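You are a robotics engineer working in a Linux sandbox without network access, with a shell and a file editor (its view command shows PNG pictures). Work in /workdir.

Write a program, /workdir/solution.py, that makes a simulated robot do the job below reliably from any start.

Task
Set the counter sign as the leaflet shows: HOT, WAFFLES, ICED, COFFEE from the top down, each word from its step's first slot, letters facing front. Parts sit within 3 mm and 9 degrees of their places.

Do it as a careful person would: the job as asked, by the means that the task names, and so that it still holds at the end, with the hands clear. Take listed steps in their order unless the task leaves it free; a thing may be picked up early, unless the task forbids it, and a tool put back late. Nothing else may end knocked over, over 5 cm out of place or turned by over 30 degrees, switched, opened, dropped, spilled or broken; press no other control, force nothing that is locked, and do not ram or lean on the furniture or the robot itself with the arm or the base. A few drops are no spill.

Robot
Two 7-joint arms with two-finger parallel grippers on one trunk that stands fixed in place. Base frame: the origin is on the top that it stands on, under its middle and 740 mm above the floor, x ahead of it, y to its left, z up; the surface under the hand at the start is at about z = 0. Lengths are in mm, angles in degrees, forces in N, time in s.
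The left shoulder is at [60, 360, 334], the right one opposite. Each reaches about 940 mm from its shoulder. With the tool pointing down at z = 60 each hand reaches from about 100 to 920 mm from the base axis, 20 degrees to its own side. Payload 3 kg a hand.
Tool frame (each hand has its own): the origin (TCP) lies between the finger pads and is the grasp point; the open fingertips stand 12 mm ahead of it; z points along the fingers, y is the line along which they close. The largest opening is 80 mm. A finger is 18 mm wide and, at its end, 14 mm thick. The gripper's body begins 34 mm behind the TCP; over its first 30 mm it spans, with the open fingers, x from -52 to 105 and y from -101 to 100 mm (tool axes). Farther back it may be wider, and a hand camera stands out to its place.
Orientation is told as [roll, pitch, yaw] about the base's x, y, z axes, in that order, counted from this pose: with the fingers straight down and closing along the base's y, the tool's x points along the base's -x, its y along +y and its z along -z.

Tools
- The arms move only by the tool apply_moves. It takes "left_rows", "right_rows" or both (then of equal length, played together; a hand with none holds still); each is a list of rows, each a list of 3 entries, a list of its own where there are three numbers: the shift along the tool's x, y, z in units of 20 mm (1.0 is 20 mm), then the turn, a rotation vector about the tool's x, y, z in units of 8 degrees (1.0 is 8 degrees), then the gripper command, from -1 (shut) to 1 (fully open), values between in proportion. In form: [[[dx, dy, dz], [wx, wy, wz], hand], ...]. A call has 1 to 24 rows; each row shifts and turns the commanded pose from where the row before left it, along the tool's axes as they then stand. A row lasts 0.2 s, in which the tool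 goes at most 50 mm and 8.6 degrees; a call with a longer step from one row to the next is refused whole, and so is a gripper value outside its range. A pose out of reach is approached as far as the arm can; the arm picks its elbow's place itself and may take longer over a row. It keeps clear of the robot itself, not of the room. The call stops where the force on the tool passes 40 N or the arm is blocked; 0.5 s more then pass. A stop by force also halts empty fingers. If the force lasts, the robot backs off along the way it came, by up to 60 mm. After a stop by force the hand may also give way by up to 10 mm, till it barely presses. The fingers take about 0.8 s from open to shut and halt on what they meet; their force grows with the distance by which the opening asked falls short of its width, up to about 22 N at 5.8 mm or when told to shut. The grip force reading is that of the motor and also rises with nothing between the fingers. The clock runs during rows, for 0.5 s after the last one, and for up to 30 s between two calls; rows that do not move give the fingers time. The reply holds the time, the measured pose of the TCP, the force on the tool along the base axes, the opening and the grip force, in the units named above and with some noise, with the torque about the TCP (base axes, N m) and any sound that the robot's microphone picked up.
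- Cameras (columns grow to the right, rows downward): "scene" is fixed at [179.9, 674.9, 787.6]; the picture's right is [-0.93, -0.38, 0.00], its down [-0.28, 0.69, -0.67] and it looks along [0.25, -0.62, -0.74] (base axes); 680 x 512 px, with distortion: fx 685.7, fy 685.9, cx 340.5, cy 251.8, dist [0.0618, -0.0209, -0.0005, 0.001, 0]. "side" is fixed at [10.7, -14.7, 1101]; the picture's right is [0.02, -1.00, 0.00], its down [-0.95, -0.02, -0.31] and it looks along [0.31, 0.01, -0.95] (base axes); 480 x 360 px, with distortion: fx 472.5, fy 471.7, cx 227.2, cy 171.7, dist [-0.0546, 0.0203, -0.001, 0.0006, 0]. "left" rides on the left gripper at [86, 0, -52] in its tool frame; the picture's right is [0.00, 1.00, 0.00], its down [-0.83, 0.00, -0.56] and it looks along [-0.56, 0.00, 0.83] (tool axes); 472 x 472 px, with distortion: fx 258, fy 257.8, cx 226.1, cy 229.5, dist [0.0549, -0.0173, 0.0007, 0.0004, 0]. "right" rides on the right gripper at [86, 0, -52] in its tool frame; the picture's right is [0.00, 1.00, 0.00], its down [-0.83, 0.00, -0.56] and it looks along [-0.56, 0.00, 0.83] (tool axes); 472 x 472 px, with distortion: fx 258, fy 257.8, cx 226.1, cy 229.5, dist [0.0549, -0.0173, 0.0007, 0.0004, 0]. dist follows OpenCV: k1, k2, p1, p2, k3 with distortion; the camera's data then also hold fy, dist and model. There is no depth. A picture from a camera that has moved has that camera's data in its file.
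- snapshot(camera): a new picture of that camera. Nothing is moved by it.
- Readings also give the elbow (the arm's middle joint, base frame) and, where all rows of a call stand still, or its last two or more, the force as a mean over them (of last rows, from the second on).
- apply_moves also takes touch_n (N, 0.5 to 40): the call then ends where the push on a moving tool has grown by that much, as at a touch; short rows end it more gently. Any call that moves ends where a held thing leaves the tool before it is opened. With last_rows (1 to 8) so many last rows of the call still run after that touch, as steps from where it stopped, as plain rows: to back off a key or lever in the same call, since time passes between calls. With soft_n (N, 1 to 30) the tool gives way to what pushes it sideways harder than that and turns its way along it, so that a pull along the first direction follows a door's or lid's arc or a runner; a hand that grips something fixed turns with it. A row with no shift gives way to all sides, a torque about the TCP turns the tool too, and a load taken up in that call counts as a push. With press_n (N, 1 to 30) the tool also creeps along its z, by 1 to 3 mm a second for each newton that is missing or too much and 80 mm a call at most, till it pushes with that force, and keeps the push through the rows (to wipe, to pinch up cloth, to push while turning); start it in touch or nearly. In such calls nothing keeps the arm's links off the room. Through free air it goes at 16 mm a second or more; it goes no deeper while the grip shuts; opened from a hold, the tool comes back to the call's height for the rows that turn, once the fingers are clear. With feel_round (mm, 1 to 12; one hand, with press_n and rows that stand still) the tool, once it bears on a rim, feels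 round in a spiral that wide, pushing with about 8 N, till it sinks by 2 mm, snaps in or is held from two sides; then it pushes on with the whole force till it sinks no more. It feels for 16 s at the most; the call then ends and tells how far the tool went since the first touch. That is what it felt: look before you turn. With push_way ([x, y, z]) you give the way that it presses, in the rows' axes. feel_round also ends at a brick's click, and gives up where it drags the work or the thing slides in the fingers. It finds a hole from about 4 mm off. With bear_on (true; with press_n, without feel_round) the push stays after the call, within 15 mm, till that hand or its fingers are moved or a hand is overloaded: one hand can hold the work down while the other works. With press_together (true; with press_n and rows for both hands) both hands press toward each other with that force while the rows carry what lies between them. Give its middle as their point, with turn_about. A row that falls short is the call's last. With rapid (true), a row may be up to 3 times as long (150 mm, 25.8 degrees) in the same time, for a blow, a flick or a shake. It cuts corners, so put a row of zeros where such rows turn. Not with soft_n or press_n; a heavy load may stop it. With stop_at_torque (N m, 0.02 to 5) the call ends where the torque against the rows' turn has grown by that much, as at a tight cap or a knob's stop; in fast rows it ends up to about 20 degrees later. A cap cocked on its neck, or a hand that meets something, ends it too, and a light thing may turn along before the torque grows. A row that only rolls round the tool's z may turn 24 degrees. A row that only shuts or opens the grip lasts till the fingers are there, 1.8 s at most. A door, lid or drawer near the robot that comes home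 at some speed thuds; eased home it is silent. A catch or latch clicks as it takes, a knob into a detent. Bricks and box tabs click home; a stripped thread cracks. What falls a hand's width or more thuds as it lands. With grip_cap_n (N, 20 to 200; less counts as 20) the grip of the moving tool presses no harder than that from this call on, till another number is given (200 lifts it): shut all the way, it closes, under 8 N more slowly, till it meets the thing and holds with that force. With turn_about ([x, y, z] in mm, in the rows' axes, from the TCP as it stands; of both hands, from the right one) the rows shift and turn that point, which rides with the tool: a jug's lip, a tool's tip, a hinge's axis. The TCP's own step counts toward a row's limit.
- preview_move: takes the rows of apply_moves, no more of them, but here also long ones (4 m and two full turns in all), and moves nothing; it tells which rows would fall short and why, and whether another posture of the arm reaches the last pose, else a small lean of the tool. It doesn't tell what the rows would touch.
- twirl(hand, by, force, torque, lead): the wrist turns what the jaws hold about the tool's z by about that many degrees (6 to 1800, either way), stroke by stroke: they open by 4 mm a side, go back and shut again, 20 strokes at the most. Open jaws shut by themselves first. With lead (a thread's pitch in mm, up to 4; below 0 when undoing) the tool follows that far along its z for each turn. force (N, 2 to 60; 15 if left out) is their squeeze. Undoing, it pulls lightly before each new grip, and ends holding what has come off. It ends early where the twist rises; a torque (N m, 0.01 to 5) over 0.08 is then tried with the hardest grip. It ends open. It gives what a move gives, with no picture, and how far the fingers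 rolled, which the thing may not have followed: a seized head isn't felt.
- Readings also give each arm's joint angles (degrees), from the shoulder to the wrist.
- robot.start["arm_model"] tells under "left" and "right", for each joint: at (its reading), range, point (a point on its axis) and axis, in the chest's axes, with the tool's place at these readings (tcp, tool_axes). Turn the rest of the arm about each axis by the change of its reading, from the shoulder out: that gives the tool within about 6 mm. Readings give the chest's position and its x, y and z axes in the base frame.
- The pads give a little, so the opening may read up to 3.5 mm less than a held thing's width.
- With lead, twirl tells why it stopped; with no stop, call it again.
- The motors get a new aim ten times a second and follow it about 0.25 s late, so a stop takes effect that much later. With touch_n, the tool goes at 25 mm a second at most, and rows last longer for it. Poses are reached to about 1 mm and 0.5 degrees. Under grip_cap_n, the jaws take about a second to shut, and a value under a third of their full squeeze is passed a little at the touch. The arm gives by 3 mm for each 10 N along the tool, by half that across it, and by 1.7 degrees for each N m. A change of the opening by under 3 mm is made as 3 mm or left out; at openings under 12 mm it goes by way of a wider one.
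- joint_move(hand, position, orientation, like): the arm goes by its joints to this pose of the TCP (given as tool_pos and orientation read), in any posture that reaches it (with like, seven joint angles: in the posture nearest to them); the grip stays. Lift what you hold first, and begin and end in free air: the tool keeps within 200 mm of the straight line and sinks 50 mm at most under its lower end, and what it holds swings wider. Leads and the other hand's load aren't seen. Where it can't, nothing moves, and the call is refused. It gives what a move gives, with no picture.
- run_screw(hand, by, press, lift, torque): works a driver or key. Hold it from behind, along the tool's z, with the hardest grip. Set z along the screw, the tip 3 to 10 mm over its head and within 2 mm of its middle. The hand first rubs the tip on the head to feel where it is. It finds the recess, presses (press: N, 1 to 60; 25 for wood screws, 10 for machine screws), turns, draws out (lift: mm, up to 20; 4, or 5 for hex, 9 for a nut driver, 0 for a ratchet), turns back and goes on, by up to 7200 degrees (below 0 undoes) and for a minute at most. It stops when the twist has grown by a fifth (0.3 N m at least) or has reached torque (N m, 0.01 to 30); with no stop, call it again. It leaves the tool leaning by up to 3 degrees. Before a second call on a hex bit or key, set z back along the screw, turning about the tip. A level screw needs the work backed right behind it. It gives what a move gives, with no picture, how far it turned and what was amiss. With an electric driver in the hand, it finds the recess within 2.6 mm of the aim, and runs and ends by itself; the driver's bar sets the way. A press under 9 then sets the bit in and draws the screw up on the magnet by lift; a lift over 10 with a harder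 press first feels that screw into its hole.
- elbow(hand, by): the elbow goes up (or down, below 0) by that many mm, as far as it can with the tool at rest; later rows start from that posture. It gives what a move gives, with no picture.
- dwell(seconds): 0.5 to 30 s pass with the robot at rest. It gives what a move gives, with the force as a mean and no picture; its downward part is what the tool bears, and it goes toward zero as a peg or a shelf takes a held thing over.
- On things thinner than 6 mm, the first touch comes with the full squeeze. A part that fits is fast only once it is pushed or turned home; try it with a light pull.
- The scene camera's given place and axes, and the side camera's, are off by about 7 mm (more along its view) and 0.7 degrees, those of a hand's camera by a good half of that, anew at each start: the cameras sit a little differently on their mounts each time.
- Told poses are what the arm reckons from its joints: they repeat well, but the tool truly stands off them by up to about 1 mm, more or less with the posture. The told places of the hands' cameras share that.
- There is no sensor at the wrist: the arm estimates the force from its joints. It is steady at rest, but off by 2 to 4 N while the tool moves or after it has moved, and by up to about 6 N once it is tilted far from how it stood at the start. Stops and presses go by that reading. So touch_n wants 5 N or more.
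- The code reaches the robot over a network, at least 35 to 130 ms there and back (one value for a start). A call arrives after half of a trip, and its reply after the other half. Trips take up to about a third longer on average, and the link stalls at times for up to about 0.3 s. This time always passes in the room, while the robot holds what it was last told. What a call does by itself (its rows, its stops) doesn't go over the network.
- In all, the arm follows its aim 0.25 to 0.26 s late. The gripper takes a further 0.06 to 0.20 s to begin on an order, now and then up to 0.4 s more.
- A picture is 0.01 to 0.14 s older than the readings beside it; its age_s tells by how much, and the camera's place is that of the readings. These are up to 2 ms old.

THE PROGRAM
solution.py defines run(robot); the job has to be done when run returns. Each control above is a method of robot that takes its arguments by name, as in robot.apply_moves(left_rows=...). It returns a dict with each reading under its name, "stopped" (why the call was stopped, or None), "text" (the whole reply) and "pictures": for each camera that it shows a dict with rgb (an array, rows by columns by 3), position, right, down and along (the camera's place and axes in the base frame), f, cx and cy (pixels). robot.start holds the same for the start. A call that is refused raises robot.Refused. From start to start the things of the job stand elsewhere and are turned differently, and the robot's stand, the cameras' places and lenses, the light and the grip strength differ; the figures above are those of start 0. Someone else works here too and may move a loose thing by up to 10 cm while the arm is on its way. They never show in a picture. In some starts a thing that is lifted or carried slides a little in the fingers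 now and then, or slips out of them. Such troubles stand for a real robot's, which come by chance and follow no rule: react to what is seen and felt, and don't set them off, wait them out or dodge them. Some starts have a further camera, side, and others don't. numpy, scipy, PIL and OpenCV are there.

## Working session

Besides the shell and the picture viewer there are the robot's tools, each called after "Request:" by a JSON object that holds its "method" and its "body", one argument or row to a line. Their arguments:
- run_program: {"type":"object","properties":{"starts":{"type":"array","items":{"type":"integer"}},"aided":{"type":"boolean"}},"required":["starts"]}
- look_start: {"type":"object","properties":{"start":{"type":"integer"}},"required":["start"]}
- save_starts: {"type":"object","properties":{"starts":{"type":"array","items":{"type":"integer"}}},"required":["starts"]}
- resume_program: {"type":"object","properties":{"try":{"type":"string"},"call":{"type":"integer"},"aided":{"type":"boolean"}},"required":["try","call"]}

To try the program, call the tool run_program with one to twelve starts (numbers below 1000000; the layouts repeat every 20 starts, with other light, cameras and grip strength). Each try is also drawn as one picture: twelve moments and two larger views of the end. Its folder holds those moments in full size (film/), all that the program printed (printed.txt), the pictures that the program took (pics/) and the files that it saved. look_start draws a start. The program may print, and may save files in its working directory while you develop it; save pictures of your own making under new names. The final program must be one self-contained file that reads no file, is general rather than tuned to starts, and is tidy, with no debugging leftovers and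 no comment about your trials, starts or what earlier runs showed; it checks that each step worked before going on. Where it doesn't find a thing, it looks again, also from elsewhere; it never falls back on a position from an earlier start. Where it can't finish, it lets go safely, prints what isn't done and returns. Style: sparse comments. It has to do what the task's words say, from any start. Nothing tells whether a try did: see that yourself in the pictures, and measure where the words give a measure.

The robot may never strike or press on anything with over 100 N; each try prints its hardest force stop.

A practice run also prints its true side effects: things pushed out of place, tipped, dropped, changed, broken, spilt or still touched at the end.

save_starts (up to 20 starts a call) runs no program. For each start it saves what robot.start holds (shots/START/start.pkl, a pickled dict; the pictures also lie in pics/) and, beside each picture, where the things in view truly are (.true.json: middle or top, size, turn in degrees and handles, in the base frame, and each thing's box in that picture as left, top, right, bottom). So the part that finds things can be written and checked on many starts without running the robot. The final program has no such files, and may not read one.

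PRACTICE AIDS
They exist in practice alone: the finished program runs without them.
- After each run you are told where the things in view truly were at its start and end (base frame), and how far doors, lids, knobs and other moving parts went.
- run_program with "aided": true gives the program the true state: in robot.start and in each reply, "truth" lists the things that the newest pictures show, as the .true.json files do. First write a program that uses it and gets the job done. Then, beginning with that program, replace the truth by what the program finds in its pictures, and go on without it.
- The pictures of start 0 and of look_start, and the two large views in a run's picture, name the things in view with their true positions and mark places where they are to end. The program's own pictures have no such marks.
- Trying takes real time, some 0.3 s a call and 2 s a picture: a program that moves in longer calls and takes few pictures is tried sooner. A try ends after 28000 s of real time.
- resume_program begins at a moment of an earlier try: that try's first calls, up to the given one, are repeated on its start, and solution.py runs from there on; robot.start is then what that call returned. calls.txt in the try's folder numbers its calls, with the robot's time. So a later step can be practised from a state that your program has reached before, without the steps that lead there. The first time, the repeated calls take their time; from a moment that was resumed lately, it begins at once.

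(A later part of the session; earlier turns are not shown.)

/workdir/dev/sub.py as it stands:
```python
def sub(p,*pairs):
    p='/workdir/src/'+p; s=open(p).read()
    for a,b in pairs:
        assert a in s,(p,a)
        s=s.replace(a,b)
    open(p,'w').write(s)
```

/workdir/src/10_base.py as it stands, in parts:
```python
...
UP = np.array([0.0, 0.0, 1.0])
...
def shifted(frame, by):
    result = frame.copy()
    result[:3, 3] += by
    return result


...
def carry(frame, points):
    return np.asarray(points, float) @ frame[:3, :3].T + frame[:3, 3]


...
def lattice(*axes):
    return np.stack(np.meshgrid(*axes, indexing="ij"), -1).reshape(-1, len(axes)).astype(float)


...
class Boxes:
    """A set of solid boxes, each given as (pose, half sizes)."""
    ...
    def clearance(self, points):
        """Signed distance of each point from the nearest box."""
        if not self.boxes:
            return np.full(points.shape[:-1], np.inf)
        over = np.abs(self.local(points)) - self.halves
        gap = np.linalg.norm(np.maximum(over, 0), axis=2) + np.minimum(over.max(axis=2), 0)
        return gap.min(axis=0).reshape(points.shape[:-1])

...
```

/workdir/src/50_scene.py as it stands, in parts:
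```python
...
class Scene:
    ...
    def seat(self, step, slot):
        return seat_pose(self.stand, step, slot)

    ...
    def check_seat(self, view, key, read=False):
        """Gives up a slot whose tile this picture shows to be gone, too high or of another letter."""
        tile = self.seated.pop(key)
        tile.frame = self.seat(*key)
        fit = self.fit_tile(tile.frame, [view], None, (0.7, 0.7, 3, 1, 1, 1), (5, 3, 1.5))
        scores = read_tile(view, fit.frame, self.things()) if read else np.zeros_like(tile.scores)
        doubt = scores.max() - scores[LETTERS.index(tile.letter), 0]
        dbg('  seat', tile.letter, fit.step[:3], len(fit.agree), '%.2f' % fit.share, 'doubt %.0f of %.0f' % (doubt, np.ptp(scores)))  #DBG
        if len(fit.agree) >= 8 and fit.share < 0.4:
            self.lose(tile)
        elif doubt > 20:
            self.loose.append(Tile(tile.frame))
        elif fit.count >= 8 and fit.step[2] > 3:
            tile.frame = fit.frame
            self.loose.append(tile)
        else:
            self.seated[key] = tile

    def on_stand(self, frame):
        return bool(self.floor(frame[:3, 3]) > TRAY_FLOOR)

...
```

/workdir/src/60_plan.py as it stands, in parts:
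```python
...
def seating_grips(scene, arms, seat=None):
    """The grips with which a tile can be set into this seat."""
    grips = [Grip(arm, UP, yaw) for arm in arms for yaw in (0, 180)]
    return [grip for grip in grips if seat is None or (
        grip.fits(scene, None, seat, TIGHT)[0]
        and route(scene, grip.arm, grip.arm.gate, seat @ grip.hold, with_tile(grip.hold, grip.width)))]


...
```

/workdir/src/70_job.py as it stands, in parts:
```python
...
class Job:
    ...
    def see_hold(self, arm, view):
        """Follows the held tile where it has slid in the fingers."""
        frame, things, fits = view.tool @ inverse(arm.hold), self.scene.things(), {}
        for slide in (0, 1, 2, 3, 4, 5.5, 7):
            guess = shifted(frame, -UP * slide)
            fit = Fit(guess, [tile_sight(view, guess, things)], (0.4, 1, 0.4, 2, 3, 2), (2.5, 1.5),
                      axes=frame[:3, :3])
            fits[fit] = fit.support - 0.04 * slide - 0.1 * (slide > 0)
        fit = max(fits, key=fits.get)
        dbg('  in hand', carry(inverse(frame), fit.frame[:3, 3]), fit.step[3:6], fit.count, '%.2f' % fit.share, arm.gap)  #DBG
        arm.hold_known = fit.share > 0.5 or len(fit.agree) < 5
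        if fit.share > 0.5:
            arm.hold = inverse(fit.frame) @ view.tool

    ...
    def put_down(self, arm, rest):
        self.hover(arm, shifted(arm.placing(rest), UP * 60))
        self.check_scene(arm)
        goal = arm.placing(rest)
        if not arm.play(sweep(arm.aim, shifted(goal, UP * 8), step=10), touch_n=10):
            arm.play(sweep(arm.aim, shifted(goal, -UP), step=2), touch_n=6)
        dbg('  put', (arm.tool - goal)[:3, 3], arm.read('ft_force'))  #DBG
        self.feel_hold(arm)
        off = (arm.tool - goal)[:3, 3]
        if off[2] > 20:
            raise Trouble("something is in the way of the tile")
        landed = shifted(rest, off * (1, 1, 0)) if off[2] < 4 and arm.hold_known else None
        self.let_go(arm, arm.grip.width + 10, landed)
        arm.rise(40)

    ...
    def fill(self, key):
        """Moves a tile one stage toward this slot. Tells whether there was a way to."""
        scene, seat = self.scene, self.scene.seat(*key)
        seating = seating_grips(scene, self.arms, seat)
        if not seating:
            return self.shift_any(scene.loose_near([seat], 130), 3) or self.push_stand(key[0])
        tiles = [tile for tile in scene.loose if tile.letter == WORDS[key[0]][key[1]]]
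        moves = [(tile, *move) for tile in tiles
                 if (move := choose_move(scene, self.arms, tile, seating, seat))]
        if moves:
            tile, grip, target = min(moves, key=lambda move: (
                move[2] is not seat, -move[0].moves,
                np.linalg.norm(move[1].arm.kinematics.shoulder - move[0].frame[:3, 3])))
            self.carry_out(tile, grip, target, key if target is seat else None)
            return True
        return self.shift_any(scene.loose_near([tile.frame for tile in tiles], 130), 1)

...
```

```bash
cd /workdir; cat src/10_base.py src/60_plan.py
```

```text
"""Sets the counter sign: stands the letter tiles in the slots of the stepped stand.

Lengths are in mm and angles in degrees. A pose is a 4 x 4 matrix in the base frame. The axes of
the stand and of a tile are x in reading direction, y to the back and z up.
"""
import contextlib
import copy
import itertools
from collections import Counter

import cv2
import numpy as np
from scipy import ndimage
from scipy.spatial.transform import Rotation

WORDS = ("COFFEE", "ICED", "WAFFLES", "HOT")  # the leaflet's order, from the lowest step up
HANDS = ("left", "right")
UP = np.array([0.0, 0.0, 1.0])

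TILE_HALF = np.array([13.0, 7.0, 22.0])
TILE_CHAMFER = 2.0  # round the foot
TRAY_HALF = (150.0, 134.0)
TRAY_FLOOR, TRAY_RIM = 4.0, 12.0
RAILS = (-100.0, 0.0, 100.0)
LEAFLET_HALF = (290.0, 185.0, 30.0)
STAND_HALF_LENGTH = 116.5
STEP_DEPTH = 46.0
STEP_TOPS = (26.0, 60.0, 94.0, 128.0)
SLOTS_PER_STEP = 7
SLOTS = tuple(itertools.product(range(len(STEP_TOPS)), range(SLOTS_PER_STEP)))
SLOT_PITCH = 31.0
SLOT_HALF = (13.6, 7.6)
SLOT_DEPTH = 10.0

FINGERTIP = 12.4  # ahead of the TCP
GRIP_DEPTH = 9.5  # of the fingertips under a tile's top; deeper, the hand would hit the steps
PAD_HALF, PAD_FRONT, PAD_BACK, PAD_THICKNESS = 8.75, 9.3, -5.7, 9.45
EDGE_NOISE = 0.3  # pixels


# ---------------------------------------------------------------- geometry

def unit(v):
    return v / np.maximum(np.linalg.norm(v, axis=-1, keepdims=True), 1e-9)


def spread(v):
    """The length of vectors as seen from above."""
    return np.hypot(v[..., 0], v[..., 1])


def pose(place=(0, 0, 0), turn=(0, 0, 0)):
    """The pose at a place, turned by a rotation vector or matrix."""
    result = np.eye(4)
    turn = np.asarray(turn, float)
    result[:3, :3] = turn if turn.ndim == 2 else cv2.Rodrigues(np.radians(turn))[0]
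    result[:3, 3] = place
    return result


def level_pose(place, yaw):
    return pose(place, (0, 0, yaw))


def levelled(frame):
    return level_pose((*frame[:2, 3], 0), yaw_of(frame))


def tool_pose(place, yaw=0.0, pitch=0.0, roll=0.0):
    turn = Rotation.from_euler("xyz", [roll, pitch, yaw], degrees=True).as_matrix()
    return pose(place, turn @ np.diag([-1.0, 1.0, -1.0]))


def inverse(frame):
    return pose(-frame[:3, :3].T @ frame[:3, 3], frame[:3, :3].T)


def shifted(frame, by):
    result = frame.copy()
    result[:3, 3] += by
    return result


def nudged(frame, step):
    """The pose shifted by step[:3] and turned about its own origin by step[3:], in base axes."""
    return pose(frame[:3, 3] + step[:3], pose(turn=step[3:6])[:3, :3] @ frame[:3, :3])


def carry(frame, points):
    return np.asarray(points, float) @ frame[:3, :3].T + frame[:3, 3]


def turn_between(a, b):
    return Rotation.from_matrix(b[:3, :3] @ a[:3, :3].T).as_rotvec(degrees=True)


def distance(a, b):
    return float(np.linalg.norm(a[:3, 3] - b[:3, 3]))


def yaw_of(frame):
    return float(np.degrees(np.arctan2(frame[1, 0], frame[0, 0])))


def wrap(angle):
    return (angle + 180.0) % 360.0 - 180.0


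def lattice(*axes):
    return np.stack(np.meshgrid(*axes, indexing="ij"), -1).reshape(-1, len(axes)).astype(float)


class Trouble(Exception):
    """A step did not go as planned."""


class Boxes:
    """A set of solid boxes, each given as (pose, half sizes)."""

    def __init__(self, boxes):
        self.boxes = list(boxes)
        self.turns = np.array([b[0][:3, :3] for b in self.boxes]).reshape(-1, 3, 3)
        self.places = np.array([b[0][:3, 3] for b in self.boxes]).reshape(-1, 3)
        self.halves = np.array([b[1] for b in self.boxes], float).reshape(-1, 1, 3)

    def local(self, points):
        return (points.reshape(1, -1, 3) - self.places[:, None]) @ self.turns

    def clearance(self, points):
        """Signed distance of each point from the nearest box."""
        if not self.boxes:
            return np.full(points.shape[:-1], np.inf)
        over = np.abs(self.local(points)) - self.halves
        gap = np.linalg.norm(np.maximum(over, 0), axis=2) + np.minimum(over.max(axis=2), 0)
        return gap.min(axis=0).reshape(points.shape[:-1])

    def near(self, points, margin):
        """The boxes that may come within the margin of these points."""
        flat = points.reshape(-1, 3)
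        low, high = flat.min(axis=0), flat.max(axis=0)
        extent = (np.abs(self.turns) * self.halves).sum(axis=2) + (high - low) / 2 + margin
        close = (np.abs(self.places - (low + high) / 2) < extent).all(axis=1)
        return Boxes(itertools.compress(self.boxes, close))

    def hide(self, points, eye, spare=1.0):
        """Which points have a box between them and the eye."""
        if not self.boxes:
            return np.zeros(points.shape[:-1], bool)
        start = self.local(eye)
        ray = self.local(points) - start
        ray[np.abs(ray) < 1e-9] = 1e-9
        a, b = (-self.halves - start) / ray, (self.halves - start) / ray
        enter, leave = np.minimum(a, b).max(axis=2), np.maximum(a, b).min(axis=2)
        end = 1 - spare / np.linalg.norm(ray, axis=2)
        hit = (enter < np.minimum(leave, end)) & (leave > 0)
        return hit.any(axis=0).reshape(points.shape[:-1])


def slot_middle(step, slot):
    return np.array([(slot - (SLOTS_PER_STEP - 1) / 2) * SLOT_PITCH,
                     (step - 1.5) * STEP_DEPTH, STEP_TOPS[step]])


def seat_pose(stand, step, slot):
    """The pose of a tile that sits in this slot."""
    return stand @ pose(slot_middle(step, slot) + UP * (TILE_HALF[2] - SLOT_DEPTH))


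def stand_boxes(stand, shrink=0.0):
    return [(stand @ pose((0, (step - 1.5) * STEP_DEPTH, top / 2)),
             np.array([STAND_HALF_LENGTH, STEP_DEPTH / 2, top / 2]) - shrink)
            for step, top in enumerate(STEP_TOPS)]



# ---------------------------------------------------------------- planning

# Room for a grip: the opening beyond the tile's width, the margins of the fingers and of the hand.
AMPLE, ROOMY, TIGHT = (14.0, 1.5, 6.0), (8.0, 1.5, 5.0), (3.5, 0.3, 1.5)
MOST_MOVES = 12  # of one tile


def has_room(scene, arm, tools, points, margin, skip=None, slack=0.0):
    """For each tool pose: whether these points of the hand keep clear of things, walls and robot."""
    solids, column = scene.solids(skip), np.abs(arm.kinematics.shoulder)
    front, right, left = scene.room or (np.inf, -np.inf, np.inf)
    for tool in tools:
        cloud = carry(tool, points)
        x, y, _ = cloud.T
        free = min(spread(np.c_[x, np.abs(y)] - column[:2]).min() - 108,
                   front - x.max(), y.min() - right, left - y.max())
        yield free > -slack and (solids.near(cloud, np.max(margin)).clearance(cloud) > margin - slack).all()


def clear(scene, arm, tools, points, margin, skip=None):
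    """Which tool poses the arm reaches with these points of the hand clear of everything."""
    tools = np.asarray(tools).reshape(-1, 4, 4)
    good, _, wrist, elbow = arm.kinematics.solve(tools)
    good &= scene.solids(skip).clearance(np.stack([wrist, elbow], axis=1)).min(axis=1) > 70
    good[good] = list(has_room(scene, arm, tools[good], points, margin, skip))
    return good


def lifted(tool, points, height):
    """The tool's pose, raised if need be till all these points are above that height."""
    return shifted(tool, UP * max(height - carry(tool, points)[:, 2].min(), 0))


def hops_through(scene, arm, stops, points, skip, slack):
    """Short joint moves from stop to stop, each as the poses on its way and its last angles."""
    easy, postures, _, _ = arm.kinematics.solve(np.array(stops), slack)
    if not easy[1:].all():
        return None
    hops = []
    for start, end, first, last in zip(stops, stops[1:], postures, postures[1:]):
        count = int(max(distance(start, end) / 250, np.abs(last - first).max() / 100)) + 1
        angles = np.linspace(first, last, 8 * count + 1)[1:]
        tools = [arm.kinematics.forward(posture) for posture in angles[:-1]] + [end]
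        if (min(carry(tool, points)[:, 2].min() for tool in tools) < scene.safe_height() - slack / 2
                or not all(has_room(scene, arm, tools[not hops:], points, 10.0, skip, slack))):
            return None
        hops += [(tools[i:i + 8], angles[i + 7]) for i in range(0, len(tools), 8)]
    return hops


def route(scene, arm, start, goal, points, skip=None, slack=0.0):
    """A pose to rise to and the hops that lead from there to above the goal, or None."""
    under_other_hand = (max(start[2, 3], goal[2, 3]) > 400
                        and min(start[1, 3] * arm.side, goal[1, 3] * arm.side) < -100)
    for heights, detour in itertools.product(((4, 30, 60), (100, 160)), range(5)):
        for height in scene.safe_height() + np.array(heights):
            first, last = (lifted(tool, points, height) for tool in (start, goal))
            out, back = (shifted(tool, (80, 0, 0)) for tool in (first, last))
            vias = ([], [arm.gate], [out], [back], [out, arm.gate, back])[detour]
            if under_other_hand and detour not in (1, 4):
                continue
            if distance(first, start) < 1 or arm.kinematics.solve(first[None], slack)[0][0]:
                hops = hops_through(scene, arm, [first, *vias, last], points, skip, slack)
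                if hops:
                    return first, hops
    return None


class Grip:
    """One way for one arm to hold a tile that rests with this side up; hold is in its frame."""

    def __init__(self, arm, side, yaw, lean=0.0, shift=0.0):
        axes, half = lying_axes(side)
        along, across = half[:2] if yaw % 180 == 0 else half[1::-1]
        sin, cos = abs(np.sin(np.radians(lean))), np.cos(np.radians(lean))
        depth = min(GRIP_DEPTH + 9 * sin, 2 * half[2] - 2)
        place = (shift * max(along - 9, 0), 0, half[2] - depth + FINGERTIP * cos + 9 * sin)
        self.hold = axes @ pose(turn=UP * yaw) @ tool_pose(place, pitch=lean)
        self.arm, self.width, self.key = arm, 2 * across, (arm.hand, *side, yaw, lean, shift)

    def fits(self, scene, tile, frames, room):
        """At which of these poses of the tile the hand has room to come and go."""
        spare, for_fingers, for_body = room
        tools = np.asarray(frames).reshape(-1, 4, 4) @ self.hold
        good, points = tools[:, 2, 2] < -0.4, hand_points(self.width + spare)
        margin = np.where(points[:, 2] > -30, for_fingers, for_body)
        for height in (*(tools[:, 2, 3] + [[0], [30], [70]]), scene.safe_height() + 60):
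            if good.any():
                tools[:, 2, 3] = height
                good[good] = clear(scene, self.arm, tools[good], points, margin, tile)
        return good


def plain_grips(arms, side, shifts):
    return [Grip(arm, side, yaw, lean, shift) for lean in (0, 20, -20, 35, -32, 45, 52, 58)
            for shift in shifts for arm in arms for yaw in (0, 180, 90, 270)]


def tipping_grips(arms, side, end):
    """Grips on a lying tile from its top (1) or its foot (-1), which also reach it standing."""
    grips = [Grip(arm, side, yaw, lean, np.sign(lean))
             for lean in (50, -30, 46, -26) for arm in arms for yaw in (90, 270)]
    return [grip for grip in grips if grip.hold[2, 3] * end > 0]


def transfers(scene, tile, grips, side, then=None, away=0.0):
    """Grips and free places, with this side up, to which they can take the tile for a next grip."""
    spots = scene.free_spots(tile, 24 if side[2] else 32, away)[:150] if grips else []
    for first in range(0, len(spots), 6):
        rests = np.array([resting_pose(spot, side, yaw_of(scene.stand) + turn)
                          for spot in spots[first:first + 6]
                          for turn in (0, 45, -45, 90, -90, 135, -135, 180)])
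        if then is not None:
            rests = rests[np.any([grip.fits(scene, tile, rests, AMPLE) for grip in then], axis=0)]
        for grip in grips if len(rests) else ():
            for rest in rests[grip.fits(scene, tile, rests, AMPLE)][:1]:
                yield grip, rest


def seating_grips(scene, arms, seat=None):
    """The grips with which a tile can be set into this seat."""
    grips = [Grip(arm, UP, yaw) for arm in arms for yaw in (0, 180)]
    return [grip for grip in grips if seat is None or (
        grip.fits(scene, None, seat, TIGHT)[0]
        and route(scene, grip.arm, grip.arm.gate, seat @ grip.hold, with_tile(grip.hold, grip.width)))]


def plan_moves(scene, arms, tile, seating, seat=None):
    """Grips on a tile and where each takes it: to the seat, to a better pose, or just elsewhere."""
    arms = sorted(arms, key=lambda arm: np.linalg.norm(arm.kinematics.shoulder - tile.frame[:3, 3]))
    seating = sorted(seating, key=lambda grip: arms.index(grip.arm))
    side = upper_side(tile.frame)
    if side[2] > 0:
        tips = []
    elif side[2] == 0:
        tips = [(tipping_grips(arms, side, 1), UP, seating)]
    else:
        tips = [(tipping_grips(arms, flank, -1), flank, tipping_grips(arms, flank, 1))
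                for flank in np.array([(1, 0, 0), (-1, 0, 0), (0, -1, 0), (0, 1, 0)])]
    for room in (ROOMY, TIGHT):
        def usable(grips):
            return [grip for grip in grips if grip.fits(scene, tile, tile.frame, room)[0]]

        if seat is not None and not tips:
            yield from ((grip, seat) for grip in usable(seating))
        if tile.moves >= MOST_MOVES:
            continue
        for grips, new_side, then in tips:
            yield from itertools.islice(transfers(scene, tile, usable(grips), new_side, then), 4)
        grips = usable(plain_grips(arms, side, [0])) or usable(plain_grips(arms, side, [-1, 1]))
        then = [grip for tip in tips[:2] for grip in tip[0]] or seating
        away = 70 if seat is None or tile.moves else 0
        yield from itertools.islice(transfers(scene, tile, grips, side, then, away), 12)


def choose_move(scene, arms, tile, seating, seat=None):
    """The first planned move that has a way and has not gone wrong yet, or else least often."""
    failed = []
    for grip, target in plan_moves(scene, arms, tile, seating, seat):
        arm, start = grip.arm, tile.frame @ grip.hold
        if (tile.failures[grip.key] < 3
                and route(scene, arm, arm.gate, start, hand_points(grip.width + AMPLE[0]), tile)
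                and route(scene, arm, start, target @ grip.hold, with_tile(grip.hold, grip.width), tile)):
            if not tile.failures[grip.key]:
                return grip, target
            failed.append((grip, target))
    return min(failed, key=lambda move: tile.failures[move[0].key], default=None)


def plan_push(scene, arms, keys):
    """An arm, its pose at a riser and the least push backward that brings these slots in reach."""
    moved = copy.copy(scene)
    moved.loose, moved.lost = [], []
    for way in (0, 15, 25, 35, 45, 60, None):
        moved.stand = scene.stand @ pose((0, way or 0, 0))
        if all(seating_grips(moved, arms, moved.seat(*key)) for key in keys):
            break
    if not way:
        return None
    points = hand_points(80)
    # The fingertips lead and push low on the riser, as the stand would rock if pushed higher.
    for step, lean, way_round, arm in itertools.product((0, 1), (25, 15), (1, -1), arms):
        hold = tool_pose((0, 0, 0), -90 * way_round, lean * way_round)
        tips = carry(hold, points[points[:, 2] > 0])
        hold[1, 3] = (step - 1) * STEP_DEPTH - 5 - tips[:, 1].max()
        hold[2, 3] = STEP_TOPS[step] + 4 - tips[:, 2].min()
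        if all(clear(state, arm, [shifted(state.stand @ hold, UP * up) for up in (0, 20, 40, 70)],
                     points, 2.0).all() for state in (scene, moved)):
            return arm, scene.stand @ hold, way
    return None


def viewpoints(target, azimuths, elevations, heights, mount):
    """Tool poses at these heights whose camera sees the target from these directions."""
    tools = []
    for azimuth, swing, pitch in lattice(azimuths, (0, -30, 30, -60, 60), (-15, 5, 25)):
        tool = tool_pose((0, 0, 0), azimuth + 180 + swing, pitch)
        base = target - tool[:3, :3] @ mount[:3, 3]
        for elevation, height in lattice(elevations, heights):
            ray = pose(turn=(0, 0, azimuth))[:3, :3] @ pose(turn=(0, -elevation, 0))[:3, 0]
            tools.append(shifted(tool, base + ray * (height - base[2]) / ray[2]))
    return np.array(tools)


def reading_worth(camera, faces, things=None):
    """How well the camera would show each of these tile fronts."""
    points = np.array([carry(face, lattice((-10, 10), [-TILE_HALF[1]], (-6, 18))) for face in faces])
    toward = camera.eye - points.mean(axis=1)
    facing = -(unit(toward) * np.array([face[:3, 1] for face in faces])).sum(axis=1)
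    detail = facing * camera.focal[0] ** 2 / (toward ** 2).sum(axis=1)
    seen = camera.frames(camera.project(points), 25)
    if things is not None:
        seen &= ~things.hide(points, camera.eye)
    return np.clip(detail, 0, 1.3) ** 1.5 * (facing > 0.3) * seen.mean(axis=1) ** 3


def best_views(scene, arms, target, directions, worth, avoid, apart=50):
    """Arms and tool poses for the pictures of the highest worth, away from earlier ones."""
    options = []
    for arm in arms:
        tools = viewpoints(target, *directions, arm.mount)
        for tool in tools[arm.kinematics.solve(tools)[0] & (tools[:, 2, 3] > target[2] + 60)]:
            camera = Camera(arm.lens, tool @ arm.mount)
            if all(np.linalg.norm(camera.eye - eye) > apart for eye in avoid):
                ease = (1.2 if arm.busy else 1) * (1 - distance(tool, arm.aim) / 5000
                                                   - abs(wrap(heading(tool) - heading(arm.aim))) / 2000)
                ease *= 1 if target[1] * arm.side > -100 else 0.6
                options.append((ease * worth(camera, None), ease, arm, tool, camera))
    ranked, points = [], hand_points(80)
    for hope, ease, arm, tool, camera in sorted(options, key=lambda option: -option[0]):
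        if hope <= (sorted(entry[0] for entry in ranked)[-3] if len(ranked) >= 3 else 0):
            break
        if clear(scene, arm, tool, points, 20.0)[0]:
            value = ease * worth(camera, Boxes(scene.things() + hand_boxes(tool, 80)))
            ranked += [(value, arm, tool)] if value > 0 else []
    return [entry[1:] for entry in sorted(ranked, key=lambda entry: -entry[0])[:3]]


def reading_views(scene, arms, faces, weights, avoid):
    """Views of these tile fronts, above all of the first; closer ones once others have failed."""
    face = faces[0]
    heights = scene.safe_height() + 22 + np.array((0, 50) if len(avoid) < 3 else (-55, -25, 0, 50))
    azimuths = np.degrees(np.arctan2(-face[1, 1], -face[0, 1])) + np.array([0, -25, 25, -50, 50])
    directions = ((np.arange(0, 360, 60), (60, 80), heights) if face[2, 1] < -0.7
                  else (azimuths, (30, 37, 44, 52, 60), heights))

    def worth(camera, things):
        each = reading_worth(camera, faces, things)
        return each @ weights * (each[0] > 0.05)

    return best_views(scene, arms, face[:3, 3] + UP * 6, directions, worth, avoid)


def overhead_views(scene, arms, place, reach, avoid):
    """Views from above of the table round this place."""
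    ring = place + lattice((-0.3, 0, 0.3), (-0.3, 0, 0.3), [0]) * reach

    def worth(camera, things):
        seen = camera.frames(camera.project(ring), 30)
        if things is not None:
            seen &= ~things.hide(ring, camera.eye, spare=60)
        return seen[4] * seen.mean() * unit(camera.eye - place)[2] ** 2

    directions = np.arange(0, 360, 45), (82, 70, 55), [place[2] + reach - 85]
    return best_views(scene, arms, place, directions, worth, avoid, 0.3 * reach)
```

```bash
cd /workdir; cat src/40_arm.py src/45_arm.py src/30_tiles.py src/38_room.py
```

```text
# ---------------------------------------------------------------- arms

def twists(chain):
    """The angle about each inner axis of a chain from the axis before it to the one after it."""
    before, axis, after = chain[..., :-2, :], chain[..., 1:-1, :], chain[..., 2:, :]
    return np.degrees(np.arctan2((np.cross(before, after) * axis).sum(-1), (before * after).sum(-1)))


class Kinematics:
    """One arm with its elbow upright over the line from shoulder to wrist, clear of any wall."""

    def __init__(self, start, hand):
        model, chest = start["arm_model"][hand], np.array(start["chest position"])
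        self.points, self.axes = np.array(model["point"]) + chest, unit(np.array(model["axis"]))
        self.tool = pose(np.array(model["tcp"]) + chest, np.array(model["tool_axes"]).T)
        self.at, self.ranges = np.array(model["at"]), np.array(model["range"])
        self.shoulder, elbow, wrist = self.points[[1, 3, 4]]
        self.upper, self.fore = np.linalg.norm([elbow - self.shoulder, wrist - elbow], axis=1)
        self.upper_bend = np.arccos(abs(unit(elbow - self.shoulder) @ self.axes[2]))
        self.fore_bend = np.arccos(abs(unit(wrist - elbow) @ self.axes[4]))
        x, y, z = carry(inverse(self.tool), wrist)
        self.length, self.offset = -z, np.hypot(x, y)
        chain = np.array([(0, 1, 0), *self.axes, self.tool[:3, 1]])
        self.zero = self.at - twists(chain)
        self.signs = np.sign((self._posture(self.tool[None])[0][0] * chain).sum(axis=1))[:, None]

    def forward(self, angles):
        frame = np.eye(4)
        for point, axis, angle in zip(self.points, self.axes, angles - self.at):
            frame = frame @ pose(point, axis * angle) @ pose(-point)
        return frame @ self.tool

    def solve(self, tools, slack=0.0):
        """For each tool pose: whether it is reached at ease, the angles, the wrist and the elbow."""
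        chain, wrist, elbow, solved = self._posture(tools)
        low, high = self.ranges.T
        middle = (low + high) / 2
        angles = middle + wrap(self.zero + twists(chain * self.signs) - middle)
        line = wrist - self.shoulder
        flange = tools[:, :3, 3] - 200 * tools[:, :3, 2]
        degrees = [np.minimum(angles - low, high - angles).min(axis=1) - 1.5, 85 - np.abs(angles[:, 4])]
        lengths = [700 - np.linalg.norm(line, axis=1), spread(line) - 170,
                   spread(np.linspace(elbow, wrist, 5)).min(axis=0) - 125,  # from the camera mast
                   spread(flange - self.shoulder * (1, -1, 1)) - 203,  # from the other arm
                   abs(self.shoulder[1]) + 50 - np.abs(elbow[:, 1])]
        easy = solved & (np.min(degrees, axis=0) > -slack / 5) & (np.min(lengths, axis=0) > -slack)
        return easy, angles, wrist, elbow

    def _posture(self, tools):
        """Searches the turn of the last joint at which the wrist's hinge is square to the forearm."""
        step, rows = np.radians(6.0), np.arange(len(tools))
        rolls = step * np.arange(-30, 31)[None]
        (_, normal, _, _, forearm, hinge, _), _, _ = self._links(tools[:, None], rolls)
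        skew, twist = (forearm * hinge).sum(-1), -(hinge * normal).sum(-1)
        cost = np.where(skew[:, :-1] * skew[:, 1:] <= 0, twist[:, :-1], np.inf)
        best = cost.argmin(axis=1)
        a, b = skew[rows, best], skew[rows, best + 1]
        roll = rolls[0, best] + step * np.clip(a / np.where(a == b, 1, a - b), 0, 1)
        axes, wrist, elbow = self._links(tools, roll)
        chain = np.stack(np.broadcast_arrays(np.array([0, 1, 0]), *axes, tools[:, :3, 1]), axis=1)
        return chain, wrist, elbow, np.isfinite(cost[rows, best])

    def _links(self, tools, roll):
        x, y, z, tcp = (tools[..., :3, i] for i in range(4))
        out = -np.cos(roll)[..., None] * x + np.sin(roll)[..., None] * y
        wrist = tcp - self.length * z - self.offset * out
        span = np.linalg.norm(wrist - self.shoulder, axis=-1, keepdims=True)
        along = (wrist - self.shoulder) / span
        normal = unit(np.cross(UP, along))
        rise = np.cross(along, normal)
        lift, dip = (np.arccos(np.clip((span ** 2 + a ** 2 - b ** 2) / (2 * span * a), -1, 1))
                     for a, b in ((self.upper, self.fore), (self.fore, self.upper)))
        to_elbow, upper_arm, forearm = (np.cos(angle) * along + np.sin(angle) * rise for angle in
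                                        (lift, lift + self.upper_bend, -dip - self.fore_bend))
        axes = UP, normal, upper_arm, normal, forearm, np.cross(out, z), z
        return axes, wrist, self.shoulder + self.upper * to_elbow


def hand_points(gap):
    """Points on the outside of the fingers, the hand and its camera, in the tool's axes."""
    fingers = [lattice(np.linspace(-half, half, 4),
                       side * (gap / 2 + np.array([1, thickness / 2, thickness])), [z])
               for side in (-1, 1)
               for z, thickness, half in ((FINGERTIP, 13.5, 8), (2.4, 13.5, 9),
                                          (-7.6, 16.2, 10), (-22, 26, 10.5))]
    along = np.linspace(-101, 101, 16)
    body = [lattice((-17, -6, 6, 17), along, [-34.5]), lattice((-24, 24), along, (-48, -100)),
            lattice((-17, 17), (-101, 101), (-74, -150)),
            lattice((-52, -38), (-15, 0, 15), (-46, -65, -83))]
    camera = [lattice([x], (-20, -7, 7, 20), [z])
              for x, z in ((76, -61), (85, -54), (94, -47), (104, -58), (114, -70), (55, -80))]
    angles, z = lattice(np.radians(np.arange(0, 360, 45)), (-110, -160, -210)).T
    wrist = [np.c_[50 * np.cos(angles), 50 * np.sin(angles), z]]
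    return np.concatenate(fingers + body + camera + wrist)


def with_tile(hold, width):
    """The points of a hand that holds a tile."""
    corners = lattice((-1, 0, 1), (-1, 1), (-1, 0, 1)) * TILE_HALF
    return np.concatenate([hand_points(width), carry(inverse(hold), corners)])


def sweep(start, goal, step=35.0):
    """Poses a row apart on the straight way from start to goal."""
    change = np.r_[(goal - start)[:3, 3], turn_between(start, goal)]
    rows = max(np.linalg.norm(change[:3]) / step, np.linalg.norm(change[3:]) / 7.5, 1)
    return np.array([nudged(start, part * change)
                     for part in np.linspace(0, 1, int(np.ceil(rows)) + 1)[1:]])


def heading(tool):
    return float(np.degrees(np.arctan2(-tool[0, 1], tool[1, 1])))


class Arm:
    """Moves one arm and takes the pictures of its hand."""

    def __init__(self, robot, hand, readings):
        self.robot, self.hand, self.readings = robot, hand, readings
        self.kinematics = Kinematics(robot.start, hand)
        self.side = 1 if hand == "left" else -1
        self.gate = tool_pose((450, 0, 270), -45 * self.side)  # in free air before the robot
        self.lens = robot.start["pictures"][hand]
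        self.told_mount = self.mount = inverse(self.tool) @ told_frame(self.lens)
        self.aim, self.opening = self.tool, 80.0  # as last commanded
        self.busy = True  # not out of the other arm's way
        self.held = self.grip = None  # the tile in the fingers, and the grip as it was planned
        self.hold = None  # the tool's pose on that tile, as last seen
        self.hold_known = True

    def read(self, name):
        return self.readings[f"{self.hand}_{name}"]

    @property
    def tool(self):
        roll, pitch, yaw = self.read("orientation")
        return tool_pose(self.read("tool_pos"), yaw, pitch, roll)

    @property
    def gap(self):
        return self.read("finger_gap")

    def points(self, opening=0.0):
        if self.held:
            return with_tile(self.hold, self.grip.width)
        return hand_points(max(self.gap, opening))

    def placing(self, target):
        """The tool pose that brings the lower end of the held tile to where it is in the target."""
        tool, foot = target @ self.grip.hold, -target[2, :3] * TILE_HALF
        return shifted(tool, carry(target, foot) - carry(tool @ inverse(self.hold), foot))

    def look(self):
        picture = self.robot.snapshot(camera=self.hand)["pictures"][self.hand]
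        turn = told_frame(picture)[:3, :3] @ self.told_mount[:3, :3].T
        view = View(picture, pose(self.read("tool_pos"), turn), self.gap, self.mount)
        dbg_view(self, view, picture)  #DBG
        return view

    def command(self, name, **arguments):
        try:
            reply = getattr(self.robot, name)(**arguments)
        except self.robot.Refused as refusal:
            raise Trouble(f"a move of the {self.hand} arm was refused: {refusal}") from None
        self.readings.update(reply)
        return reply["stopped"]

    def rows(self, poses):
        steps = [inverse(a) @ b for a, b in zip([self.aim, *poses], poses)]
        return [[(step[:3, 3] / 20).tolist(), (turn_between(np.eye(4), step) / 8).tolist(),
                 self.opening / 40 - 1] for step in steps]

    def play(self, poses, **options):
        """Goes through these poses and returns why it was stopped, if it was."""
        for first in range(0, len(poses), 24):
            part = poses[first:first + 24]
            stopped = self.command("apply_moves", **{f"{self.hand}_rows": self.rows(part)}, **options)
            dbg_move(self, part[-1], stopped, 'rows')  #DBG
            if stopped or "press_n" in options or distance(self.tool, part[-1]) > 5:
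                self.aim = self.tool
                return stopped or "it did not arrive"
            # The robot keeps its own aim; single readings scatter round it.
            miss = np.r_[(self.tool - part[-1])[:3, 3], turn_between(part[-1], self.tool)]
            self.aim = nudged(part[-1], miss * 0.25)
        return None

    def follow(self, poses, **options):
        stopped = self.play(poses, **options)
        if stopped:
            raise Trouble(f"the {self.hand} arm was stopped: {stopped}")

    def move(self, goal, step=35.0, **options):
        self.follow(sweep(self.aim, goal, step), **options)

    def rise(self, by):
        self.move(shifted(self.aim, UP * by), step=15)

    def swing(self, way, angles):
        """Goes along these poses by the joints, so that the elbow stays up, and ends at these angles."""
        goal = way[-1]
        turn = Rotation.from_matrix(goal[:3, :3] @ tool_pose((0, 0, 0))[:3, :3])
        try:
            stopped = self.command("joint_move", hand=self.hand, position=goal[:3, 3].tolist(),
                                   orientation=turn.as_euler("xyz", degrees=True).tolist(),
                                   like=angles.tolist())
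        except Trouble:  # rows may go closer to the robot itself
            dbg('  ROWS instead')  #DBG
            self.follow(np.concatenate([sweep(a, b) for a, b in zip([self.aim, *way], way)]))
            return
        dbg_move(self, goal, stopped, 'joint')  #DBG
        if stopped or distance(self.tool, goal) > 5:
            self.aim = self.tool
            raise Trouble(f"the {self.hand} arm was stopped: {stopped or 'it did not arrive'}")
        self.aim = goal

    def set_opening(self, opening):
        self.opening = float(np.clip(opening, 0, 80))
        self.follow([self.aim])


# ---------------------------------------------------------------- finding tiles

def upper_side(frame):
    """The normal of the tile's face that looks up most, in the tile's own axes."""
    axis = np.abs(frame[2, :3]).argmax()
    return np.eye(3)[axis] * np.sign(frame[2, axis])


def lying_axes(side):
    """Level axes in the frame of a tile that rests with this side up, and its halves along them."""
    x = np.eye(3)[1 if side[0] else 0]
    turn = np.column_stack([x, np.cross(side, x), side])
    return pose(turn=turn), np.abs(turn.T) @ TILE_HALF


def resting_pose(spot, side, yaw):
    axes, half = lying_axes(side)
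    return level_pose(spot + UP * half[2], yaw) @ inverse(axes)


def tile_edges():
    """The twelve edges of a tile in pieces, and the normals of the two faces that meet in each."""
    axes, middle = np.diag(TILE_HALF - (0.1, 0.1, TILE_CHAMFER / 2)), UP * TILE_CHAMFER / 2
    edges, faces = [], []
    for k in range(3):
        pieces = int(TILE_HALF[k] // 5.2) + 1
        for a, b in itertools.product((-axes[k - 1], axes[k - 1]), (-axes[k - 2], axes[k - 2])):
            for part in (np.arange(pieces) + 0.5) / pieces * 1.7 - 0.85:
                edges.append((middle + a + b + part * axes[k], axes[k] * 0.85 / pieces, np.zeros(3)))
                faces.append((unit(a), unit(b)))
    return np.array(edges), np.array(faces)


TILE_EDGES, TILE_FACES = tile_edges()


def tile_sight(view, frame, solids, lit_top=False):
    """The edges of a tile that this view should show; lit_top takes only those of a bright top."""
    eye = carry(inverse(frame), view.eye)
    facing = (TILE_FACES * unit(eye - TILE_EDGES[:, :1])).sum(axis=2)
    upward = TILE_FACES @ frame[2, :3]
    rows, first = np.arange(len(facing)), facing.argmax(axis=1)
    of_top = upward.max(axis=1) > 0.8
    first = np.where(of_top, upward.argmax(axis=1), first)
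    edges = TILE_EDGES.copy()
    edges[:, 2] = -TILE_FACES[rows, 1 - first]
    plain = (facing.max(axis=1) > 0.25) & (of_top | (np.abs(facing).min(axis=1) > 0.06))
    keep = plain & visible_edges(view, frame, edges, solids)
    keep &= carry(frame, edges[:, 0])[:, 2] > TRAY_FLOOR + 4
    if lit_top:
        keep &= of_top
    return Sight(view, view.grey if lit_top else view.rgb, edges[keep], signed=lit_top)


def find_tops(view, shade, middle, half, height, sides=(26, 14), least=0.1):
    """Places and yaws of bright rectangles of that size which lie level at that height."""
    image, valid = view.plan(np.log(shade + 8), middle, half, height, 1.0)
    image, size = image.T.copy(), len(image)
    best, yaws = np.full(image.shape, -1, np.float32), np.zeros(image.shape)
    for yaw in np.arange(0.0, 180.0, 7.5):
        turn = cv2.getRotationMatrix2D(((size - 1) / 2,) * 2, yaw, 1)
        turned = cv2.warpAffine(image, turn, (size, size), borderMode=cv2.BORDER_REPLICATE)
        contrasts = []
        for axis, length, width in ((0, sides[0], sides[1]), (1, sides[1], sides[0])):
            band = cv2.blur(turned, (length - 3, 3)[::1 - 2 * axis])
            contrasts += [np.roll(band, side * (width // 2 - 2), axis)
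                          - np.roll(band, side * (width // 2 + 2), axis) for side in (-1, 1)]
        score = np.min(contrasts, axis=0) + 0.1 * np.minimum(np.mean(contrasts, axis=0), 0.6)
        score = cv2.warpAffine(score, turn, (size, size), flags=cv2.WARP_INVERSE_MAP)
        yaws[score > best] = yaw
        best = np.maximum(best, score)
    best *= cv2.erode(valid.T.astype(np.uint8), np.ones((13, 13)))
    rows, columns = np.nonzero((best > least) & (best == cv2.dilate(best, np.ones((17, 17)))))
    order = np.argsort(-best[rows, columns])
    return [(np.array([middle[0] - half + c, middle[1] - half + r, height]), yaws[r, c], best[r, c])
            for r, c in zip(rows[order], columns[order])]


# ---------------------------------------------------------------- trays and leaflet

def find_tray(views, middle, half=300.0, step=3.0):
    """The pose of a grey-green tray near this place, or None."""
    total = count = 0
    for view in views:
        smooth = cv2.blur(view.rgb, (5, 5)) + 3
        hue, valid = view.plan(np.log(smooth[..., 0] / smooth[..., 1]), middle, half, 8.0, step)
        total = total + valid * np.sign(np.percentile(hue[valid], 8) + 0.06 - hue)
        count = count + valid
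    green = (total / np.maximum(count, 1)).T.astype(np.float32)
    size = len(green)
    inner = tuple(int(2 * side / step) // 2 * 2 + 1 for side in TRAY_HALF)
    best = (0.4, None)
    for yaw in np.arange(-90.0, 90.0, 1.5):
        turn = cv2.getRotationMatrix2D(((size - 1) / 2,) * 2, yaw, 1)
        turned = cv2.warpAffine(green, turn, (size, size))
        inside, with_ring = (cv2.boxFilter(turned, -1, tuple(np.add(inner, ring)), normalize=False,
                                           borderType=cv2.BORDER_CONSTANT) for ring in (0, 8))
        score = (2 * inside - with_ring) / np.prod(inner)
        if score.max() > best[0]:
            row, column = np.unravel_index(score.argmax(), score.shape)
            offset = (np.array([column, row]) - (size - 1) / 2) * step
            best = (score.max(), level_pose((*middle, 0), yaw) @ pose((*offset, 0)))
    return best[1]


def tray_boxes(tray):
    x, y = TRAY_HALF
    parts = [((0, 0, 0), (x, y, TRAY_FLOOR))]
    for side in (-1, 1):
        parts += [((side * (x - 2), 0, 0), (5, y, TRAY_RIM)), ((0, side * (y - 2), 0), (x, 5, TRAY_RIM))]
    return [(tray @ pose(place), np.array(half, float)) for place, half in parts]


FIXTURES = [(pose((0, 0, -50)), np.array([2000.0, 2000.0, 50.0])),  # the table
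            (pose((0, 0, 35)), np.array([55.0, 55.0, 35.0])),  # the robot's camera mast
            (pose((-30, 0, 55)), np.array([105.0, 35.0, 55.0])),
            (pose((-50, 0, 450), (0, -8, 0)), np.array([35.0, 35.0, 400.0]))]


def raised_points(first, second):
    """Points in space from two pictures taken side by side."""
    images = [np.clip(128 * view.grey / (cv2.blur(view.grey, (41, 41)) + 4), 0, 255).astype(np.uint8)
              for view in (first, second)]
    free = 255 - cv2.dilate(first.blind_mask(), np.ones((25, 25)))
    corners = cv2.goodFeaturesToTrack(cv2.blur(images[0], (3, 3)), 900, 0.03, 5, mask=free)
    if corners is None:
        return np.zeros((0, 3))
    rays = first.rays(corners)
    guess = second.project(first.eye + 330 * rays).astype(np.float32).reshape(-1, 1, 2)
    ends, found, _ = cv2.calcOpticalFlowPyrLK(*images, corners, guess, winSize=(15, 15), maxLevel=2,
                                              flags=cv2.OPTFLOW_USE_INITIAL_FLOW)
    others, base = second.rays(ends), second.eye - first.eye
    across = np.cross(rays, others)
    depth = (np.cross(base, others) * across).sum(axis=1) / np.maximum((across ** 2).sum(axis=1), 1e-9)
    points = first.eye + depth[:, None] * rays
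    good = ((found.ravel() > 0) & (np.linalg.norm(second.project(points) - ends[:, 0], axis=1) < 0.7)
            & first.frames(corners[:, 0], 10) & second.shows(points) & (depth > 130) & (depth < 700))
    return points[good & (points[:, 2] > 20)]


def find_leaflet(points):
    """The steep, printed sheet among these points as a box, or None."""
    if len(points) < 40:
        return None
    picks = points[np.random.default_rng(0).integers(len(points), size=(600, 3))]
    normals = unit(np.cross(picks[:, 1] - picks[:, 0], picks[:, 2] - picks[:, 0]))
    close = np.abs(normals @ points.T - (normals * picks[:, 0]).sum(axis=1)[:, None]) < 4
    close &= ((np.abs(normals[:, 2]) < 0.75) & (np.linalg.norm(normals, axis=1) > 0.5))[:, None]
    inside = close[close.sum(axis=1).argmax()]
    if inside.sum() < 40:
        return None
    for _ in range(3):
        middle = points[inside].mean(axis=0)
        normal = np.linalg.svd(points[inside] - middle, full_matrices=False)[2][2]
        inside = np.abs((points - middle) @ normal) < 4
    normal *= np.sign(normal[2])
    across = unit(np.cross(UP, normal))
    slope = np.cross(normal, across)
    middle += across * np.percentile((points[inside] - middle) @ across, (2, 98)).mean()
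    middle += slope * (LEAFLET_HALF[1] - 20 - middle[2] / slope[2])
    half = np.array(LEAFLET_HALF)
    return pose(middle - normal * (half[2] - 3), np.column_stack([across, slope, normal])), half
```

```bash
cd /workdir/dev; cp -r ../src /tmp/src_v6; python3 - <<'E'
from sub import sub
sub('50_scene.py',
("elif fit.count >= 8 and fit.step[2] > 3:","elif fit.count >= 8 and fit.step[2] > 6:"),
('''    def on_stand(self, frame):
''','''    def blocked(self, seat):
        """Whether a loose tile is in or over this seat."""
        column = carry(seat, lattice((-11, 0, 11), (-5, 5), (-5, 5, 15, 25, 35)))
        return bool(Boxes(tile.box for tile in self.loose).clearance(column).min() < 2)

    def on_stand(self, frame):
'''))
sub('70_job.py',
("        seating = seating_grips(scene, self.arms, seat)\n        if not seating:","        seating = [] if scene.blocked(seat) else seating_grips(scene, self.arms, seat)\n        if not seating:"),
("shifted(goal, -UP), step=2), touch_n=6)","shifted(goal, -UP / 2), step=2), touch_n=12)"),
("for slide in (0, 1, 2, 3, 4, 5.5, 7):","for slide in (0, 1, 2, 3, 4, 5.5, 7, 8.5):"))
E
cd ..; grep -n "loose_near" src/*.py; ./build.sh
```

```text
src/50_scene.py:80:    def loose_near(self, frames, reach):
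src/70_job.py:371:            return self.shift_any(scene.loose_near([seat], 130), 3) or self.push_stand(key[0])
src/70_job.py:381:        return self.shift_any(scene.loose_near([tile.frame for tile in tiles], 130), 1)
1982 solution.py
```

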